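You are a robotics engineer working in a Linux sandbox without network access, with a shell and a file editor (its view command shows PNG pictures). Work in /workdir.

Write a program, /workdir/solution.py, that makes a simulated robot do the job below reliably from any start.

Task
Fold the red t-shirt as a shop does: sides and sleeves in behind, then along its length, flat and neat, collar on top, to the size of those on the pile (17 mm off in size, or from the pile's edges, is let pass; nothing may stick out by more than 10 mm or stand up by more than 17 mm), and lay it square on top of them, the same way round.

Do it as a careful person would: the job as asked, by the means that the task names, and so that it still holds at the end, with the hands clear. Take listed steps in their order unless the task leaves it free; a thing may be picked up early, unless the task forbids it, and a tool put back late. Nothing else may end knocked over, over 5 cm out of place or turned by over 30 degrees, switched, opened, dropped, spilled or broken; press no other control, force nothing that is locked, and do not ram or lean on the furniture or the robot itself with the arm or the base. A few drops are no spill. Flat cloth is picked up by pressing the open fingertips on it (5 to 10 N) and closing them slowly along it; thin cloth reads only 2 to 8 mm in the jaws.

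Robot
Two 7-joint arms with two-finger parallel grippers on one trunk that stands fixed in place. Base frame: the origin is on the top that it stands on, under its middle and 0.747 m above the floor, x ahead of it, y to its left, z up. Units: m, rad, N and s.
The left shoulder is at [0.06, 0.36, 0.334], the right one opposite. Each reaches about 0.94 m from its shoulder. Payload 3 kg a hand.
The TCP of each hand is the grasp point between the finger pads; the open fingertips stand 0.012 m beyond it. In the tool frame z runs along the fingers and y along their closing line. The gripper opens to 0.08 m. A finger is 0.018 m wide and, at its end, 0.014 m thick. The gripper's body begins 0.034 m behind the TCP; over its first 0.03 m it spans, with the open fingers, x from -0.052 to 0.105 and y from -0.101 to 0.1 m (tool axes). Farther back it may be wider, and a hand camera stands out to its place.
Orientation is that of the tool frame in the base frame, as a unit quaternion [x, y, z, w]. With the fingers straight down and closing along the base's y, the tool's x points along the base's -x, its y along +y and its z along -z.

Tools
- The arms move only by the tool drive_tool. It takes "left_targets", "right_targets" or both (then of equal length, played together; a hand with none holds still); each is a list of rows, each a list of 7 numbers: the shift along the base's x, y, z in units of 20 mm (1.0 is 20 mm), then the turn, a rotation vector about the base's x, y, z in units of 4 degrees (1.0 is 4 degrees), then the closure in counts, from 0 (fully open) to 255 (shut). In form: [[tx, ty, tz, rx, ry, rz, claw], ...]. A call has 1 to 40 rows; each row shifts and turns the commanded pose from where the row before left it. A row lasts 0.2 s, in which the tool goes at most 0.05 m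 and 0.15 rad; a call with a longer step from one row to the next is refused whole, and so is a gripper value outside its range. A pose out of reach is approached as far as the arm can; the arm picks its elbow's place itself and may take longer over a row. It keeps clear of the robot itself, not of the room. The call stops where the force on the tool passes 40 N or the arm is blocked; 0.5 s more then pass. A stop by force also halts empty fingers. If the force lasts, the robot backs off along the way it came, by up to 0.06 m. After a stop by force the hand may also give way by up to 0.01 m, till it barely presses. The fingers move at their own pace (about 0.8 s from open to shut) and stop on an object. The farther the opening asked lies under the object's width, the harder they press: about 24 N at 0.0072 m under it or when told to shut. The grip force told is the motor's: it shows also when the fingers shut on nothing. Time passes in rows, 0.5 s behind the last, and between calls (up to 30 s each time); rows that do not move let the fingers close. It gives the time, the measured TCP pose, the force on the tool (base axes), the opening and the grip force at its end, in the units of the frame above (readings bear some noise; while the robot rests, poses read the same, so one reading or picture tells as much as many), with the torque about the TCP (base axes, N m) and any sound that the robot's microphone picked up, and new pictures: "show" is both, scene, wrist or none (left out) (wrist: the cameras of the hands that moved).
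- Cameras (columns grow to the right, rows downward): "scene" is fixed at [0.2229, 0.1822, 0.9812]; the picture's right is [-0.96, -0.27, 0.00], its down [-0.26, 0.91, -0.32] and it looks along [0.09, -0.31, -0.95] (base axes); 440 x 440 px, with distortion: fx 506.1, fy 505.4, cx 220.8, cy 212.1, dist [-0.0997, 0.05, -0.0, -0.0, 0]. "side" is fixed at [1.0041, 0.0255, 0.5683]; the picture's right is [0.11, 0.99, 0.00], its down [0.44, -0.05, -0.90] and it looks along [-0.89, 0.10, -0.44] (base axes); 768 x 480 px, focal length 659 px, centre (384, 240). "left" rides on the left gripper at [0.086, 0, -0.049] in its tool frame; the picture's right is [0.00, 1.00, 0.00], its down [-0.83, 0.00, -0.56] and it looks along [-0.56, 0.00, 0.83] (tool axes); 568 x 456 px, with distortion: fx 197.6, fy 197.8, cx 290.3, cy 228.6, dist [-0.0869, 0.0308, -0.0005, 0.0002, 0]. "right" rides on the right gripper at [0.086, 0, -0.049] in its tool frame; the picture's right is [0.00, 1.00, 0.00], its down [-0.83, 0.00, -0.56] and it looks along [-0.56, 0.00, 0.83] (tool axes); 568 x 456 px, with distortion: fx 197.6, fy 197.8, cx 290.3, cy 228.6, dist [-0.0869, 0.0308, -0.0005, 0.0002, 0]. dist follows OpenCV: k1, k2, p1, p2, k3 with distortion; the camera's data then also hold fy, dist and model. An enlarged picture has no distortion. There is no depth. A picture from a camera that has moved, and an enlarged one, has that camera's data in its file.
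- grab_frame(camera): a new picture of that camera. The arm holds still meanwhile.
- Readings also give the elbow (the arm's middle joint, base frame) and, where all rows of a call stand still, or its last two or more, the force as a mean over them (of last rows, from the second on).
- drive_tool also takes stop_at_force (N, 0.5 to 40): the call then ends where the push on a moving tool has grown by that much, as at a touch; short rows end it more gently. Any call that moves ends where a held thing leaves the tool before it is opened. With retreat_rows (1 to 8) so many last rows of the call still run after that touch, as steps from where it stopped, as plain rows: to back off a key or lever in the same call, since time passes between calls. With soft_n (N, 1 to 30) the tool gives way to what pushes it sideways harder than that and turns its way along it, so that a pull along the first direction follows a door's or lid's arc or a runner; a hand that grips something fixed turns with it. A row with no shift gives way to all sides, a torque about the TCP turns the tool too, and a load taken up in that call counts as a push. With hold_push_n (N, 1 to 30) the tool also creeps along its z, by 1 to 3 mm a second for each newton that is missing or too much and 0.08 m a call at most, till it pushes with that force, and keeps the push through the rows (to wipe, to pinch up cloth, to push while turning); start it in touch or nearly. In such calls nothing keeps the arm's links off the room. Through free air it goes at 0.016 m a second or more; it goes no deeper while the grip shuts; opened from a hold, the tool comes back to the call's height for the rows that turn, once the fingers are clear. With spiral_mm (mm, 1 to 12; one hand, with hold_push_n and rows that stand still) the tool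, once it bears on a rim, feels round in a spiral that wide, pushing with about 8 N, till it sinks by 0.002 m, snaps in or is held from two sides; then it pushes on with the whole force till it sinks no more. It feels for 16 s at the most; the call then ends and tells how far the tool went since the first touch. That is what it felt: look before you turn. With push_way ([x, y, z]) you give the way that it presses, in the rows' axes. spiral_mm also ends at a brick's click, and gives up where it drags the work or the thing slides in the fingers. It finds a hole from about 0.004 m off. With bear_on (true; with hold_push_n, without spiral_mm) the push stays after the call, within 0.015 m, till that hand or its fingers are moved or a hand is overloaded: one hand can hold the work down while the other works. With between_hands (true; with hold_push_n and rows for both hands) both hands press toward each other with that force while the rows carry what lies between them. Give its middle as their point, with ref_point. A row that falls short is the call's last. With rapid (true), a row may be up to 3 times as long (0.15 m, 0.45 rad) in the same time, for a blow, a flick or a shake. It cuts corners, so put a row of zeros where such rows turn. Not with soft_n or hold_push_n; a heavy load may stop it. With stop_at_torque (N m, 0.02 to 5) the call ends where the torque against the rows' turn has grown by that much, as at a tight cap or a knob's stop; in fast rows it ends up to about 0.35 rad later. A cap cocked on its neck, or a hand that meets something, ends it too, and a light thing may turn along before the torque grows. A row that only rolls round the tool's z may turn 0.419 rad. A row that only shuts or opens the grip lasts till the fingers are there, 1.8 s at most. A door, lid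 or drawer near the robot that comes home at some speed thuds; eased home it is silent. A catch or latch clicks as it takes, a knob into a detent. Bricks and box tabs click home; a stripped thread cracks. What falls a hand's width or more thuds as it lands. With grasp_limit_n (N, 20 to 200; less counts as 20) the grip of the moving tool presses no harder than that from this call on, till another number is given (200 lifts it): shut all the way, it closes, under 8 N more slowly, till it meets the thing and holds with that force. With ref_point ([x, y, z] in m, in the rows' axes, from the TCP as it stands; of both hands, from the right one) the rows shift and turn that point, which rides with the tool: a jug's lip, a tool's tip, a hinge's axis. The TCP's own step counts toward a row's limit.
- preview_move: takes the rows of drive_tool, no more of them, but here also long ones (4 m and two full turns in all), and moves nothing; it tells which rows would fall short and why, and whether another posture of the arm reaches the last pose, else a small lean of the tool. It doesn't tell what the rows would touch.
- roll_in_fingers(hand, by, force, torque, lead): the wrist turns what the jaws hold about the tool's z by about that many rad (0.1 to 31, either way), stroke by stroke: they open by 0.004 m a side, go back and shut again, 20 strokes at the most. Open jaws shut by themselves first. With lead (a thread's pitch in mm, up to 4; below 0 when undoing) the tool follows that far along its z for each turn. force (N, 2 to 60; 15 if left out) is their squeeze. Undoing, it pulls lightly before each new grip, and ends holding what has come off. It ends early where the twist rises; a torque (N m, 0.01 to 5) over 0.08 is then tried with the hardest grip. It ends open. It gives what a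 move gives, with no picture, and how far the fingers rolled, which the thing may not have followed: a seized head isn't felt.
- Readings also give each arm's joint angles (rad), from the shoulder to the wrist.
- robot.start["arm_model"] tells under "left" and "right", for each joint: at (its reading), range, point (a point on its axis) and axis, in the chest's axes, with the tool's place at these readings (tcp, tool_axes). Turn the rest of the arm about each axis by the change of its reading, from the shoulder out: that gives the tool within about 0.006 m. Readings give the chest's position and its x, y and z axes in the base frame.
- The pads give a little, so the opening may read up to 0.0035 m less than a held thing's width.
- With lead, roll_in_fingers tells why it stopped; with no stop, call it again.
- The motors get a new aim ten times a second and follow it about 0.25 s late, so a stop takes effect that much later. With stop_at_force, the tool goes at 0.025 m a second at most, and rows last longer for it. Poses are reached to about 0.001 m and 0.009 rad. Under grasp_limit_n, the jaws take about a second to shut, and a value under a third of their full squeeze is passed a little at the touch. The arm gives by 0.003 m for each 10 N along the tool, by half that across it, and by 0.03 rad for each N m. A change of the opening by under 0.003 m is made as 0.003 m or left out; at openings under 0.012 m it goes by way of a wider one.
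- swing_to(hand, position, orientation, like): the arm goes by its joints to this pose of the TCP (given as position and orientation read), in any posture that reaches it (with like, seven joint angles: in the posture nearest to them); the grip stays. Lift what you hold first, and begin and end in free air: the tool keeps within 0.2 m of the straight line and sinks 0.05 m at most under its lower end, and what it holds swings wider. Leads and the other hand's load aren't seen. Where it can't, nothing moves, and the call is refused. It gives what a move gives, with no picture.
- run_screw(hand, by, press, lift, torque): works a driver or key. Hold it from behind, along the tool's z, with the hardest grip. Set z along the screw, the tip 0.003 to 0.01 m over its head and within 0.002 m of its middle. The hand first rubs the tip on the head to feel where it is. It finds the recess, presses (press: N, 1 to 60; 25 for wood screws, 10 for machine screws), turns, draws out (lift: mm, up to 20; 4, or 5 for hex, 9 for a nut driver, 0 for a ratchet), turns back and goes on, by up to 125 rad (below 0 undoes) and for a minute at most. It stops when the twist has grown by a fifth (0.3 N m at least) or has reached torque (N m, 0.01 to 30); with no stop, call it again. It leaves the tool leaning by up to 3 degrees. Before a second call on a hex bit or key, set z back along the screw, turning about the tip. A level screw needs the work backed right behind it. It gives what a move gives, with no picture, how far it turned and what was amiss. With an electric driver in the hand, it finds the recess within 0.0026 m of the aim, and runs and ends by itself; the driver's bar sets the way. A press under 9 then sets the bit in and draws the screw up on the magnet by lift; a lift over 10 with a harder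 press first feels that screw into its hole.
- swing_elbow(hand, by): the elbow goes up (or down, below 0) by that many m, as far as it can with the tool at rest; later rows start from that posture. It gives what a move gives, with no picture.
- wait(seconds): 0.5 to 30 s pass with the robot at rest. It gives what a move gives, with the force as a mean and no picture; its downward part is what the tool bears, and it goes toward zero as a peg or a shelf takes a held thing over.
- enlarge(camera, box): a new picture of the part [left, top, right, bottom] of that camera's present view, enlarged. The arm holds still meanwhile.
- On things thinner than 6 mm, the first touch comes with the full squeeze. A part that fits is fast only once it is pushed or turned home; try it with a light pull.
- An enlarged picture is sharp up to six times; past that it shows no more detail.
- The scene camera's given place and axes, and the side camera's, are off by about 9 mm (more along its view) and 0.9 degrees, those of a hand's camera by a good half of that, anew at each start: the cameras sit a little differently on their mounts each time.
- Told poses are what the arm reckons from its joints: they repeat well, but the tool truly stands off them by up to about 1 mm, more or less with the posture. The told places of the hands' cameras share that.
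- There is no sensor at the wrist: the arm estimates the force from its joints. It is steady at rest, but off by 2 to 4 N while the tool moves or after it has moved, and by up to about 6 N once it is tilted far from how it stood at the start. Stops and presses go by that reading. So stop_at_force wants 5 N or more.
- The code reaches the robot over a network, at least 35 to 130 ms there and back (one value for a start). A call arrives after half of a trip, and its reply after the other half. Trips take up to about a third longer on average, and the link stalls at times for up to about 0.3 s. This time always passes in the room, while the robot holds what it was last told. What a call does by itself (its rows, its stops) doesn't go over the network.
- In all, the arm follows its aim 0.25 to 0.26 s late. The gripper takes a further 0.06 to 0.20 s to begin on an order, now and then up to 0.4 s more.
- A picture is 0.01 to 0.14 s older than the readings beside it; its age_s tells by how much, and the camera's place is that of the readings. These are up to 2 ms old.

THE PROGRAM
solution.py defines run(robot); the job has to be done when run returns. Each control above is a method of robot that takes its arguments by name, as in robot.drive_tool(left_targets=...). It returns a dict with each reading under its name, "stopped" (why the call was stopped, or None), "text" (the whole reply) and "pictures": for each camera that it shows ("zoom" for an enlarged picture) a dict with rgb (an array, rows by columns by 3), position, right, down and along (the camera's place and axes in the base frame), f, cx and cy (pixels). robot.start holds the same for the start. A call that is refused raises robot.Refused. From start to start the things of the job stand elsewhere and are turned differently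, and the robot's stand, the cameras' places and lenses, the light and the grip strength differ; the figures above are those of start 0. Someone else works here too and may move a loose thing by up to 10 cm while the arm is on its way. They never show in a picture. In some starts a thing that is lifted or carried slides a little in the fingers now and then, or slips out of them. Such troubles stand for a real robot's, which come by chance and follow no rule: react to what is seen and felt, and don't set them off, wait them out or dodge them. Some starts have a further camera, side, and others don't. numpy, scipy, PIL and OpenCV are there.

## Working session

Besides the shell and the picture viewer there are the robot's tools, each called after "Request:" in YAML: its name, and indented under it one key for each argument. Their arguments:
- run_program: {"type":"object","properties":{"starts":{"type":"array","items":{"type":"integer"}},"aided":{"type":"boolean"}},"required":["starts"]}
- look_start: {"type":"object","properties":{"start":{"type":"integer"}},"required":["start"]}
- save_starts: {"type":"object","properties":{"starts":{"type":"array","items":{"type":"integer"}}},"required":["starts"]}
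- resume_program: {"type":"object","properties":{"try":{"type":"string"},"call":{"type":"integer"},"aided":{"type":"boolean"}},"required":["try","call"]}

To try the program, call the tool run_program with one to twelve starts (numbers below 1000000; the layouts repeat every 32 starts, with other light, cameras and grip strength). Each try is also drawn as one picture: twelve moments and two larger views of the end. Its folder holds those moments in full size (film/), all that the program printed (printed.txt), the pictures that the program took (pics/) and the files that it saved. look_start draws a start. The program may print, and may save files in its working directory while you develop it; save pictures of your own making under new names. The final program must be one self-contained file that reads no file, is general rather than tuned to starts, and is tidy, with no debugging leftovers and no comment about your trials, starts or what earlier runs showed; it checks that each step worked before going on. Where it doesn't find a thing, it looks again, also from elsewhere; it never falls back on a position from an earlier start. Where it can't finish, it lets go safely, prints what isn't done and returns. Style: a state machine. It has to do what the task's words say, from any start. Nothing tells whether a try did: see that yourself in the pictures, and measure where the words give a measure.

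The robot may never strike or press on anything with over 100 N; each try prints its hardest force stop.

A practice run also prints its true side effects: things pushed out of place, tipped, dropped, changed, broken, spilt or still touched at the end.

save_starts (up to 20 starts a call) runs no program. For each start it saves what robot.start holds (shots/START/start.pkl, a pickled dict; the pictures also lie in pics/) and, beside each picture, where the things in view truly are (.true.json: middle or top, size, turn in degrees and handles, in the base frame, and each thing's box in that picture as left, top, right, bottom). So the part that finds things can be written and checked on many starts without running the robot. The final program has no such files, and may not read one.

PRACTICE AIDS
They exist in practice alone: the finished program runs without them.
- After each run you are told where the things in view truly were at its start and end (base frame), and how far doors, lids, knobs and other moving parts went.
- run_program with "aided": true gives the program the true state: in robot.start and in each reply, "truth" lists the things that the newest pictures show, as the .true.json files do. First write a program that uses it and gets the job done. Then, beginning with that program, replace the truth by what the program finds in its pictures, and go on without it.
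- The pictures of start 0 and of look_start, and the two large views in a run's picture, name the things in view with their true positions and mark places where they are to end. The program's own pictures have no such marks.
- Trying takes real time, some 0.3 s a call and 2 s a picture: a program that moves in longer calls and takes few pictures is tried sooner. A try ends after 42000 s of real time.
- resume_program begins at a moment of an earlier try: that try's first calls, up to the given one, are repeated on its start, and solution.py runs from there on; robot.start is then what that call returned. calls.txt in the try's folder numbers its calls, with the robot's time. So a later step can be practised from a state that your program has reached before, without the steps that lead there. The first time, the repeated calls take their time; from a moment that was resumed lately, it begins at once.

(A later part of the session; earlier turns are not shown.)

```bash
mkdir -p /tmp/w; cd /workdir/dev; wc -l m*.py; cat m00_head.py; cat m50_job.py
```

```text
    64 m00_head.py
   446 m10_motion.py
   109 m20_camera.py
   280 m30_sight.py
   418 m40_hands.py
   592 m50_job.py
    12 map1.py
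    10 mk.py
    13 mkl.py
  1944 total
import copy
import itertools
import math

import cv2
import numpy as np
from scipy import ndimage, optimize
from scipy.spatial.transform import Rotation

HANDS = ("left", "right")
OTHER = {"left": "right", "right": "left"}
SIDE = {"left": 1.0, "right": -1.0}
UP = np.array([0.0, 0.0, 1.0])
SHUT = 255


class Trouble(Exception):
    """A step did not work out; the message says what is amiss."""


class NoWay(Trouble):
    """A planned move is out of reach or not clear."""


class Lost(Trouble):
    """The t-shirt is not where the hands look for it."""


class Untidy(Trouble):
    """The folds came out so badly that the t-shirt has to be spread out again."""


def unit(v):
    v = np.asarray(v, float)
    return v / max(np.linalg.norm(v), 1e-9)


def norm(v):
    return float(np.linalg.norm(v))


def perp(v):
    return np.array([-v[1], v[0]])


def heading(v):
    return math.degrees(math.atan2(v[1], v[0]))


def direction(degrees):
    return np.array([math.cos(math.radians(degrees)), math.sin(math.radians(degrees))])


def wrap(degrees):
    return (degrees + 180.0) % 360.0 - 180.0


def at(xy, z):
    return np.array([xy[0], xy[1], z], float)


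def claw_for(opening):
    return max(0, round(SHUT * (1.0 - opening / 0.08)))



# ----------------------------------------------------------------------------------------------
# The job, as a state machine: each state does one step and gives the state that follows.
# ----------------------------------------------------------------------------------------------

# The size to fold to: the shirt loses some length and gains some width on its way to the pile.
FOLDED, TOLERANCE = np.array([0.235, 0.181]), 0.017
WIDTH, SIDE_DRIFT, LENGTH_DRIFT = FOLDED[1] - 0.007, 0.008, -0.003
# The middle of the room that the spread shirt takes, and its radius.
WORK_MIDDLE, WORK_RADIUS = np.array([0.3, 0.0]), 0.26
PILE_SHIFTS = Grid((-0.26, -0.46), (0.33, 0.47), 0.02).xy.reshape(-1, 2).round(3)
MOST_STEPS, MOST_TROUBLES = 150, 12


def cheapest(choices, cost, enough):
    """The lowest cost and its choice; the search ends at one that is low enough."""
    best = (math.inf, None)
    for choice in choices:
        best = min(best, (cost(choice), choice), key=lambda pair: pair[0])
        if best[0] < enough:
            break
    return best


def scattered(shifts, prices, count):
    """So many of the shifts, by price, with no two close together."""
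    prices = prices.copy()
    for _ in range(count):
        shift = shifts[prices.argmin()]
        prices[np.linalg.norm(shifts - shift, axis=1) < 0.045] = np.inf
        yield shift


class Job:
    def __init__(self, robot):
        self.bench = Bench(robot)
        self.body = self.bench.body
        self.outline = self.frame = self.goal = self.home = self.shift = None
        self.released, self.edges, self.creases = {}, {}, {}
        self.hem_lays = self.slides = self.misses = 0
        self.resume = self.survey
        self.undone = "the t-shirt is not folded"

    def run(self):
        state, troubles = self.resume, 0
        for _ in range(MOST_STEPS):
            try:
                state = state()
            except Trouble as trouble:
                print(f"{state.__name__}: {trouble}")
                troubles += 1
                if isinstance(trouble, Lost) or troubles == MOST_TROUBLES:
                    break
                if isinstance(trouble, Untidy):
                    self.resume, self.undone = self.make_room, "the t-shirt is not folded"
                state = self.recover
            if state is None:
                return
        self.give_up()

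    def recover(self):
        self.bench.let_go()
        return self.resume

    def give_up(self):
        try:
            self.bench.let_go()
            if self.home is not None:
                self.return_pile()
        except Trouble as trouble:
            print(f"clearing up: {trouble}")
        print(f"Not done: {self.undone}.")

    # Getting to know the place

    def survey(self):
        """Finds the table's edge and the pile from high up."""
        bench, body = self.bench, self.body
        balls = np.vstack([body.arms[h].balls(np.array(body.robot.start[h + "_joint angles"])) for h in HANDS])
        for view in WIDE_VIEWS:
            bench.view(*view)
            pictures = [bench.picture(h) for h in HANDS]
            if bench.table is None:
                table = bench.table = Table(pictures)
                # The room beyond the edge counts as free only where the arms stood in it at the start.
                open_ahead = (np.tile(BALL_RADII, 2) - table.inset(balls)).max() > 0.03
                behind = max(-table.normal @ arm.foot for arm in body.arms.values())
                body.walls = [(table.normal, table.far + (0.35 if open_ahead else 0.0)), (-table.normal, behind + 0.28)]
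            try:
                bench.set_pile(Pile(pictures, bench.table))
            except Trouble:
                continue
            self.resume = self.gauge
            return self.gauge
        raise Lost("the pile is not in sight")

    def gauge(self):
        """Touches a bare spot of the table with each hand, and sets its camera right by the fingertips."""
        bench, body = self.bench, self.body
        cloth = bench.look(0.02).points[::40]
        ring = [[*(0.1 * direction(a)), 0] for a in range(0, 360, 45)]
        heights = []
        for hand in HANDS:
            def price(origins, _):
                gaps = np.linalg.norm(origins[:, None] - cloth, axis=2).min(axis=1)
                return excess(0.12 - gaps) + 10 * np.linalg.norm(origins - [0.4, 0.1 * SIDE[hand]], axis=1)

            spot = bench.sites([0], ring, {hand: [[0, 0, 0]]}, price, 1)[0].origin
            plan = body.plan([{hand: [Way(at(spot, HOVER), heading(spot - body.arms[hand].foot), give=(30, 10, 0), claw=0),
                                      Way(at(spot, 0.012)), Way(at(spot, -0.025), speed=0.006), Way(at(spot, HOVER))]}])
            bench.check(body.begin(plan) or body.move(part(plan.ways, 0, 2)))
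            self.place_camera(hand)
            if not body.move(part(plan.ways, 2, 3), stop_at_force=6):
                raise Trouble("the table top was not felt")
            heights.append(body.tip(hand)[2] - tip_rise(body.now[hand].pose[4]))
            bench.check(body.move(part(plan.ways, 3)))
            bench.rest()
        body.table = bench.table.height = float(np.mean(heights))
        return self.align_cameras

    def place_camera(self, hand):
        pose = self.body.measured(hand)
        around = pose[:3] + np.array([[x, y, 0] for x in (-0.03, 0.025) for y in (-0.07, 0.07)]) @ rotation(pose).T
        self.bench.camera_shifts[hand] += camera_shift(self.bench.enlarged(hand, self.bench.picture(hand), around), pose)

    def align_cameras(self):
        """Turns each hand about its camera, and sets the camera's axes right so that its pictures agree."""
        bench, body = self.bench, self.body
        self.resume = self.make_room
        shots = {h: [(bench.picture(h), body.measured(h))] for h in HANDS}
        for yaw, pitch in ((-40, 18), (0, -15), (40, 18)):
            turned = rotation([0, 0, 0, yaw, pitch, 0])
            bench.check(body.move({h: [Way(picture.position + turned @ ((pose[:3] - picture.position) @ rotation(pose)),
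                                           yaw, pitch, give=EXACT)] for h, ((picture, pose), *_) in shots.items()}))
            for hand in HANDS:
                shots[hand].append((bench.picture(hand), body.measured(hand)))
        bench.camera_turns = {h: camera_turn(*zip(*shots[h]), bench.table.height) for h in HANDS}
        return self.make_room

    def make_room(self):
        """Draws the pile aside if it stands where the shirt has to be spread."""
        bench, pile = self.bench, self.bench.pile
        self.resume = self.make_room
        if pile.beside(WORK_MIDDLE) > WORK_RADIUS:
            return self.inspect
        outline = bench.look()
        hand = bench.nearest_first(pile.middle)[0]
        prices, bends = bench.routes(PILE_SHIFTS, outline)
        prices += (excess(WORK_RADIUS + 0.07 - pile.beside(WORK_MIDDLE - PILE_SHIFTS))
                   + 3 * bench.awkward(hand, pile.middle + PILE_SHIFTS, pile.top)
                   + excess(0.13 - bench.table.inset(pile.middle + PILE_SHIFTS)))
        self.shift_pile(PILE_SHIFTS[prices.argmin()], 0.025, outline)
        return self.inspect

    def shift_pile(self, shift, thickness, cloth=None):
        """Draws the pile along and looks where it has got to."""
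        bench = self.bench
        self.home = bench.pile.middle if self.home is None else self.home
        bench.drag(shift, thickness, cloth)
        seen = bench.look_at_pile(lambda *tone: is_red(*tone) & (cloth is None) | is_blue(*tone))
        if seen.area < 0.02:
            raise Trouble("the pile is not in sight")
        off = seen.middle - bench.pile.middle
        bench.set_pile(bench.pile.moved(off))
        if norm(off) > 0.03:
            raise Trouble("the pile has not come all the way")

    # Spreading the shirt out

    def inspect(self):
        """Looks at the unfolded shirt and chooses the next step."""
        self.resume, self.edges, self.slides = self.inspect, {}, 0
        outline = self.outline = self.bench.look()
        if self.bench.pile.beside(outline.points).min() < -0.02:
            return self.gather
        self.frame = outline.hem()
        if self.frame is None:
            return self.spread if self.far_corners() else self.draw_out
        whole = outline.refine(self.frame, pattern())
        places = whole.place(mirrored([[0.15, 0.13, 0], [0.27, 0.185, 0], [0.325, 0.22, 0], [0.365, 0.15, 0],
                                       [0.4, 0.06, 0]])[:, :2])
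        if self.hem_lays and ((outline.depth(places) > 0) | ~outline.shows(places)).all() and whole.scale.min() > 0.93:
            self.frame = Frame(whole.origin, whole.angle)
            return self.turn_round if outline.printed > 0.0015 else self.fold_side
        return self.lay_by_hem if self.hem_lays < 3 else self.draw_out

    def lowest_corners(self):
        """The corners that hung down while two hands held the shirt, the lowest one first."""
        hull = self.outline.hull()
        drops = (hull - self.released["right"]) @ perp(self.released["left"] - self.released["right"])
        return hull[np.argsort(-drops)[:max(1, np.sum(drops > 0.6 * drops.max()))]]

    def far_corners(self):
        """The two corners farthest apart, the left one first, but not the same two again; None if they are too close."""
        hull, again = self.outline.hull(), len(self.released) == 2
        pair = max(itertools.product(self.lowest_corners() if again else hull, hull), key=lambda p: norm(p[0] - p[1]))
        left, right = sorted(pair, key=lambda corner: -corner[1])
        return (left, right) if norm(left - right) > (0.36 if again else 0.41) and left[1] > right[1] + 0.1 else None

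    def lead_corner(self):
        """The corner to draw the shirt out by, and the hand for it: the one that hung lowest, if the shirt has hung."""
        if len(self.released) == 1:
            (hand, place), = self.released.items()
            return self.outline.farthest(place), OTHER[hand]
        if len(self.released) == 2:
            corner = self.lowest_corners()[0]
            return corner, self.bench.nearest_first(corner)[0]
        return self.outline.farthest(self.outline.middle), "right"

    def handle(self, plan, thickness):
        """Pinches, carries and lets go as planned."""
        self.misses += 1
        ways = self.bench.pinch(plan, self.outline, thickness)
        self.released, self.misses = {}, 0
        self.bench.carry(ways)

    def shake_out(self, plan):
        self.handle(plan, 0.008)
        self.released, self.hem_lays = {hand: ways[-3].tip[:2] for hand, ways in plan.ways.items()}, 0
        return self.inspect

    def inset(self, least):
        """How far from the edge to pinch: farther after each pinch that failed."""
        return least + 0.003 * min(self.misses, 3)

    def gather(self):
        """Brings the shirt to the free part of the table as a heap."""
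        bench, floor = self.bench, self.bench.table.height
        level, lift = floor, 0.06 if bench.pile.beside(self.outline.points).min() > 0 else 0.35
        if bench.pile.beside(self.outline.points).max() < 0.09:
            self.outline, level = bench.look_at_pile(is_red), bench.pile.top
        outline = self.outline
        inner = outline.points[outline.depth(outline.points) > 0.5 * outline.depths[outline.mask].max()][::10]
        places = {h: inner[np.argmin(bench.awkward(h, inner, level) - 30 * outline.depth(inner)
                                     + excess(0.04 - bench.table.inset(inner)))] for h in HANDS}
        hand = min(HANDS, key=lambda h: bench.awkward(h, places[h], level) - SIDE[h] * places[h][1])
        place, goal = places[hand], bench.open_place(hand)
        bench.stand_aside(OTHER[hand])
        self.handle(self.body.plan(bench.pinching(
            {hand: Grip(place, heading(place - self.body.arms[hand].foot) + 90, 60, 0.05)},
            {hand: [Way(at(place, level + lift)), Way(at(goal, level + lift), give=FREE), Way(at(goal, floor + 0.04))]},
            level)), 0.03)
        return self.inspect

    def draw_out(self):
        """Lifts the shirt by one corner and lays it down at full length, which shows the corner opposite."""
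        return self.draw(*self.lead_corner())

    def turn_round(self):
        """Draws the shirt out with its sides changed over, so that it comes to lie on its other face next time."""
        own = self.frame.own(self.outline.points)
        return self.draw(self.outline.points[np.argmax(own[:, 1] + 0.1 * own[:, 0])], "right")

    def draw(self, corner, hand):
        bench, level = self.bench, self.bench.table.height
        place, outward = self.outline.tip(corner, self.inset(0.012))
        if bench.awkward(hand, place, 0) + bench.crowded(place, 0.01) > 6:
            return self.gather
        bench.stand_aside(OTHER[hand])
        cloth = mirrored([[0, 0.07, 0], [0.12, 0.11, 0.02], [0.3, 0.1, 0.03], [0.52, 0.02, 0]])
        hands = {hand: [[-0.03, 0, 0.53], [0.45, 0, 0.07], [0.52, 0, 0]], OTHER[hand]: [[0, 0, 0]]}
        across = 90 * SIDE[hand]
        options = []
        for site in bench.sites(across + np.arange(-45, 46, 5), cloth, hands, lambda origins, angle: (
                ((angle - across) / 30) ** 2 + 0.1 * excess(-SIDE[hand] * origins[:, 1] - 0.22)
                + 10 * np.linalg.norm(origins + 0.26 * direction(angle) - [0.33, 0], axis=1)), 4):
            ways = [Way(at((place + self.outline.middle) / 2, level + 0.2), give=FREE),
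                    Way(at(site.place([-0.03, 0]), level + 0.53), give=FREE), Way(rows=2),
< truncated lines 345-385 >
...to lie underneath.
        """
        bench, level, frame = self.bench, self.bench.table.height, self.frame
        own = frame.own(self.outline.points)
        own = own[own[:, 0] < 0.05]
        corners = [frame.place(own[np.argmax(side * own[:, 1] - own[:, 0])] + self.inset(0.011) * np.array([1, -side]))
                   for side in (1, -1)]
        angle = heading(corners[0] - corners[1]) - 90
        grips = {h: Grip(corner, angle + 30 * SIDE[h], 35) for h, corner in zip(HANDS, corners)}
        half, top = norm(corners[0] - corners[1]) / 2 + 0.001, 0.29 + 0.015 * self.hem_lays
        cloth = mirrored([[0, BODY, 0], [0.25, BODY, 0.03], [*SLEEVE_TIP, 0.08], [0.42, 0.09, 0.13]])
        hands = {h: [[0.01, SIDE[h] * half, 0.02], [0.3, SIDE[h] * half, top]] for h in HANDS}

        def price(origins, turn):
            sleeves = origins[:, None] + Frame((0, 0), turn).place(SLEEVE_TIP * [[1, 1], [1, -1]])
            return ((turn / 20) ** 2 + ((turn - angle) / 30) ** 2 + 0.3 * excess(0.5 - bench.table.inset(origins)) ** 0.5
                    + np.minimum(excess(0.05 - bench.table.inset(sleeves)), 12).sum(axis=1))

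        options = []
        for site in bench.sites(range(-40, 41, 5), cloth, hands, price, 4):
            ahead = np.clip(min(site.own(frame.origin)[0], bench.table.inset(site.origin) - 0.39), 0.025, 0.12)
            path = [(ahead + 0.12, 0.2), (ahead + 0.25, top - 0.02), (ahead + 0.27, top), (ahead + 0.27, top),
                    (ahead + 0.13, 0.23), (0.055, 0.07), (0.01, 0.012)]
            ways = {h: [Way(at(site.place([along, SIDE[h] * half]), level + height), give=(15, 40, 30), rows=2)
                        for along, height in path] for h in HANDS}
            for first, *_ in ways.values():
                first.spin = wrap(site.angle - angle)
            options += bench.pinching(grips, ways)
        try:
            plan = self.body.plan(options, 25)
        except NoWay:
            return self.draw_out
        self.handle(plan, 0.002)
        self.hem_lays += 1
        return self.inspect

    # Folding

    def shape(self):
        return pattern(self.edges.get(-1, -1.0), self.edges.get(1, 1.0))

    def check_folds(self):
        """Finds the shirt as it should lie by now, measures its side folds and chooses the next fold."""
        self.resume = self.check_folds
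        outline = self.outline = self.bench.look()
        fitted = outline.fit(self.shape(), self.frame.angle + np.arange(-60, 61, 4))
        frame = self.frame = Frame(fitted.origin, fitted.angle)
        if outline.agreement(frame.place(self.shape()), 0.015).mean() < 0.5:
            raise Untidy("the t-shirt has lost its shape")
        for side, wanted in self.edges.items():
            edge = outline.edge(frame, 1, side, 0.02, 0.39)
            self.creases[side] = np.poly1d(np.polyfit(*edge.T, 1) if len(edge) > 25 else [wanted])
            if (np.abs(edge[:, 1] - wanted) > 0.025).any():
                raise Untidy("a side fold is not straight")
        return self.fold_side if len(self.edges) < 2 else self.fold_length

    def side_spans(self, side):
        """Where to pinch the hem and the sleeve of one side, and where to lay them, in the shirt's own axes."""
        own, spans = self.frame.own(self.outline.points) * [1, side], []
        sleeve = SLEEVE_TIP
        if self.outline.shows(self.frame.place([SLEEVE_TIP * [1, side]]))[0]:
            sleeve = own[np.argmax(own[:, 1] - 0.3 * np.abs(own[:, 0] - SLEEVE_TIP[0]))]
        for place in (own[np.argmax(own[:, 1] - own[:, 0])] + [self.inset(0.012), -self.inset(0.009)],
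                      sleeve + [-0.003, -self.inset(0.012)]):
            crease = side * self.creases[-side](place[0]) + WIDTH if self.edges else WIDTH / 2
            spans.append([place, [place[0], 2 * (crease + SIDE_DRIFT) - place[1]]])
        return np.array(spans) * [1, side]

    def fold_side(self):
        """Folds a side in over the back, sleeve and all."""
        self.resume = self.check_folds
        spans = {side: self.side_spans(side) for side in (1, -1) if side not in self.edges}
        side = min(spans, key=lambda s: self.fold_price(self.frame.place(spans[s])))
        plan = self.plan_fold(spans[side], 90, 0.014)
        if plan is None:
            return self.slide
        self.handle(plan, 0.002)
        self.edges[side], self.slides = spans[side][..., 1].mean() - side * SIDE_DRIFT, 0
        return self.check_folds

    def fold_length(self):
        """Folds the upper half back over the lower one, so that the collar comes to lie on top."""
        own = self.frame.own(self.outline.points)
        middle = (self.creases[1] + self.creases[-1]) / 2
        shoulders = []
        for side in (1, -1):
            place = np.array([SHOULDER, self.creases[side](SHOULDER) - side * 0.016])
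            if self.outline.shows(self.frame.place([place + [0.01, 0]]))[0]:
                place[0] = own[np.abs(own[:, 1] - place[1]) < 0.002, 0].max()
            shoulders.append(place)
        crease = np.mean(shoulders, axis=0)[0] + LENGTH - SHOULDER - FOLDED[0]
        spans = []
        for along, across in shoulders - np.array([self.inset(0.027), 0]):
            landing = 2 * (crease + LENGTH_DRIFT) - along
            spans.append([[along, across], [landing, across + middle(landing) - middle(along)]])
        plan = self.plan_fold(np.array(spans), 0, 0.022)
        if plan is None:
            return self.slide
        self.handle(plan, 0.006)
        self.frame = Frame(self.frame.place([crease, middle(crease)]), self.frame.angle + 180)
        self.shift, self.slides = None, 0
        return self.measure_pile

    def fold_price(self, spans):
        """A rough price for a fold with these spans; leading axes are kept."""
        prices = []
        for left, right in itertools.permutations(np.moveaxis(spans, -3, 0)):
            prices.append(self.bench.awkward("left", left, 0) + self.bench.awkward("right", right, 0)
                          + 0.05 * excess(right[..., 1] - left[..., 1] + 0.15 - 0.6 * np.linalg.norm(left - right, axis=-1)))
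        return np.min(np.sum(prices, axis=-1), axis=0) + 4 * excess(0.03 - self.bench.table.inset(spans[..., 0, :])).sum(axis=-1)

    def plan_fold(self, spans, closing, thickness):
        """The plan for a fold. Where there is no room for it, gives None and sets the goal to slide the shirt to."""
        bench, frame, cloth = self.bench, self.frame, self.shape()[::10]
        middle = cloth.mean(axis=0)

        def options(site):
            return bench.folding(site.place(spans), site.angle + closing, thickness)

        def cost(site):
            return bench.cost(options(site), 25) if bench.table.inset(site.place(spans[:, 0])).min() > 0.012 else math.inf

        def price(origins, angle):
            turn = Frame((0, 0), angle)
            shifts = origins + turn.place(middle) - frame.place(middle)
            halfway = Frame(frame.place(middle), (angle + frame.angle) / 2).place(cloth - middle) + shifts[:, None] / 2
            return (self.fold_price(origins[:, None, None] + turn.place(spans)) + ((angle - frame.angle) / 40) ** 2
                    + 0.02 * excess(np.linalg.norm(shifts, axis=1)) + 0.3 * bench.crowded(halfway, -0.01, 0.15).sum(axis=1))

        here = cost(frame)
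        if here > 50 and self.slides < 4:
            overhangs = [0.0 if np.sign(across) in self.edges else 0.4 * abs(across) for across in cloth[:, 1]]
            there, self.goal = cheapest(bench.sites(frame.angle + np.arange(-108, 109, 6), np.c_[cloth, overhangs], {}, price, 10),
                                        cost, 25)
            if there < 0.6 * here:
                return None
        return self.body.plan(options(frame) if here < math.inf else [], 25)

    def slide(self):
        """Slides the flat shirt toward where there is room for the next step."""
        bench = self.bench
        places = self.frame.own(self.outline.grid.xy[::16, ::16].reshape(-1, 2))
        places = places[(self.outline.depth(self.frame.place(places)) > 0.025) & (places[:, 0] < 0.38)]
        middle = places.mean(axis=0)
        goals = [self.frame.toward(self.goal, share, middle) for share in (1.0, 0.6, 0.35)]
        goal = cheapest(goals, lambda site: bench.cost(bench.sliding(places, self.frame, site), 20), 60)[1] or self.goal
        bench.push(self.body.plan(bench.sliding(places, self.frame, goal), 20), self.outline, 0.002 + 0.005 * len(self.edges))
        self.frame = goal
        self.slides += 1
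        return self.resume

    # Laying the shirt on the pile

    def measure_pile(self):
        """Measures the pile from close above, and finds how far it has to come for both hands to reach over it."""
        bench, pile = self.bench, self.bench.pile
        self.resume = self.measure_pile
        bench.rest()
        first, second, above = bench.look_down(pile.middle, pile.top, (-0.05, 0.05, 0.0))
        pile.measure_height(first, second, bench.table)
        pile.measure([above], bench.table)
        self.shift = self.pile_shift() if self.shift is None else np.zeros(2)
        return self.check_packet

    def pile_shift(self):
        bench, pile = self.bench, self.bench.pile

        def cost(shift):
            stand = pile.moved(shift)
            return bench.cost(bench.laying(stand.frame, stand.top + 0.05, stand), pile=stand) + 8 * shift.any()

        prices = bench.routes(PILE_SHIFTS)[0]
        for hand in HANDS:
            across = SIDE[hand] * np.sign(pile.frame.axes[1, 1]) * 0.05
            for along, height in ((0.03, 0.08), (0.225, 0.26)):
                prices += bench.awkward(hand, pile.frame.place([along, across]) + PILE_SHIFTS, height)
        shift = cheapest([np.zeros(2), *scattered(PILE_SHIFTS, prices, 8)], cost, 30)[1]
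        return np.zeros(2) if shift is None else shift

    def check_packet(self):
        """Measures the folded shirt on the table and chooses what has to be moved before it can go on the pile."""
        bench = self.bench
        self.resume = self.check_packet
        outline = self.outline = bench.look(0.012)
        cloth = packet_pattern(FOLDED)
        fitted = outline.fit(cloth, self.frame.angle + np.arange(-40, 41, 4))
        self.frame = Frame(fitted.origin, fitted.angle)
        if np.abs(np.ptp(self.frame.own(outline.points), axis=0) - FOLDED).max() > 0.022 or outline.printed < 0.001:
            raise Untidy("the folded t-shirt has not got the size of the others, with its front on top")
        self.undone = "the folded t-shirt does not lie on the pile"
        stands, cloth = [bench.pile.moved(leg) for leg in (bench.routes(self.shift[None])[1][0], self.shift)], cloth[::10]

        def in_the_way(xy):
            return sum(excess(0.025 - stand.beside(xy)).sum(axis=-1) for stand in stands) * self.shift.any()

        def price(origins, angle):
            return ((wrap(angle - bench.pile.frame.angle) / 25) ** 2
                    + 3 * in_the_way(origins[:, None] + Frame((0, 0), angle).place(cloth))
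                    + 20 * np.linalg.norm(origins + 0.11 * direction(angle) - [0.35, 0], axis=1))

        def cost(site):
            if in_the_way(site.place(cloth)) > 4:
                return math.inf
            return bench.cost(bench.laying(site, bench.table.height, stands[1]), 25, stands[1])

        here = cost(self.frame)
        if here > 60 and self.slides < 3:
            grips = {h: [[0.03, SIDE[h] * np.sign(bench.pile.frame.axes[1, 1]) * 0.05, 0]] for h in HANDS}
            sites = bench.sites(self.frame.angle + np.arange(-70, 71, 5), np.c_[cloth, 0 * cloth[:, 0]], grips, price)
            there, goal = cheapest(sites, cost, 45)
            if there <= 0.7 * here:
                self.goal = goal or sites[0]
                return self.slide
        return self.fetch_pile if self.shift.any() and here < math.inf else self.carry

    def fetch_pile(self):
        """Draws the pile to where both hands reach over it."""
        self.resume = self.measure_pile
        self.shift_pile(self.shift, 0.008, self.outline)
        return self.measure_pile

    def carry(self):
        """Lays the folded shirt on the pile: with both hands, which keeps it flatter, or else with one."""
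        bench, level = self.bench, self.bench.table.height
        try:
            plan = self.body.plan(bench.laying(self.frame, level, bench.pile), 25)
        except NoWay:
            hand = bench.nearest_first(bench.pile.middle)[0]
            bench.stand_aside(OTHER[hand])
            plan = self.body.plan(bench.laying(self.frame, level, bench.pile, [hand]))
        ways = bench.pinch(plan, self.outline, 0.012)
        self.resume = self.check_pile
        bench.carry(ways)
        return self.pat

    def pat(self):
        """Presses the fold flat, and smooths the front by opening the fingers on it."""
        bench = self.bench
        bench.rest()
        for own, first, last in (([0.15, 0], 0.025, 0.06), ([0.085, 0], 0.025, 0.06),
                                 ([0.028, 0.04], 0.05, 0.05), ([0.028, -0.04], 0.05, 0.05)):
            try:
                plan = self.body.plan(bench.patting(own, first), 40)
            except NoWay:
                continue
            (hand, tip), = bench.touch(plan, None, 0.012).items()
            bench.check(self.body.move({hand: [Way(tip, claw=claw_for(opening)) for opening in np.arange(first, last + 0.001, 0.007)]
                                        + plan.ways[hand][1::-1]}))
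        return self.check_pile

    def check_pile(self):
        """Compares the edges of the shirt with those of the pile under it."""
        bench, pile = self.bench, self.bench.pile
        self.resume = self.check_pile
        outline = self.outline = bench.look_at_pile(is_red)
        if outline.area < 0.02:
            raise Untidy("the t-shirt does not lie on the pile")
        own = pile.frame.own(outline.points) - [pile.size[0] / 2, 0]
        beyond = np.array([-own.min(axis=0), own.max(axis=0)]) - pile.size / 2
        print(f"edges beyond those of the pile, in mm: {np.round(1000 * beyond.T).astype(int).tolist()}")
        if max(np.abs(beyond).max(), np.abs(beyond.sum(axis=0)).max()) > TOLERANCE:
            raise Untidy("the t-shirt does not lie square on the pile")
        self.undone, self.resume = "the pile is not back in its place", self.finish
        return self.finish

    def return_pile(self):
        """Draws the pile back to where it stood."""
        self.bench.rest()
        if norm(self.home - self.bench.pile.middle) > 0.02:
            self.shift_pile(self.home - self.bench.pile.middle, 0.016)
        self.home = None
        return self.finish

    def finish(self):
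        if self.home is not None:
            return self.return_pile
        self.bench.rest()
        print("Done: the red t-shirt lies folded on the pile.")
        return None


def run(robot):
    Job(robot).run()
```

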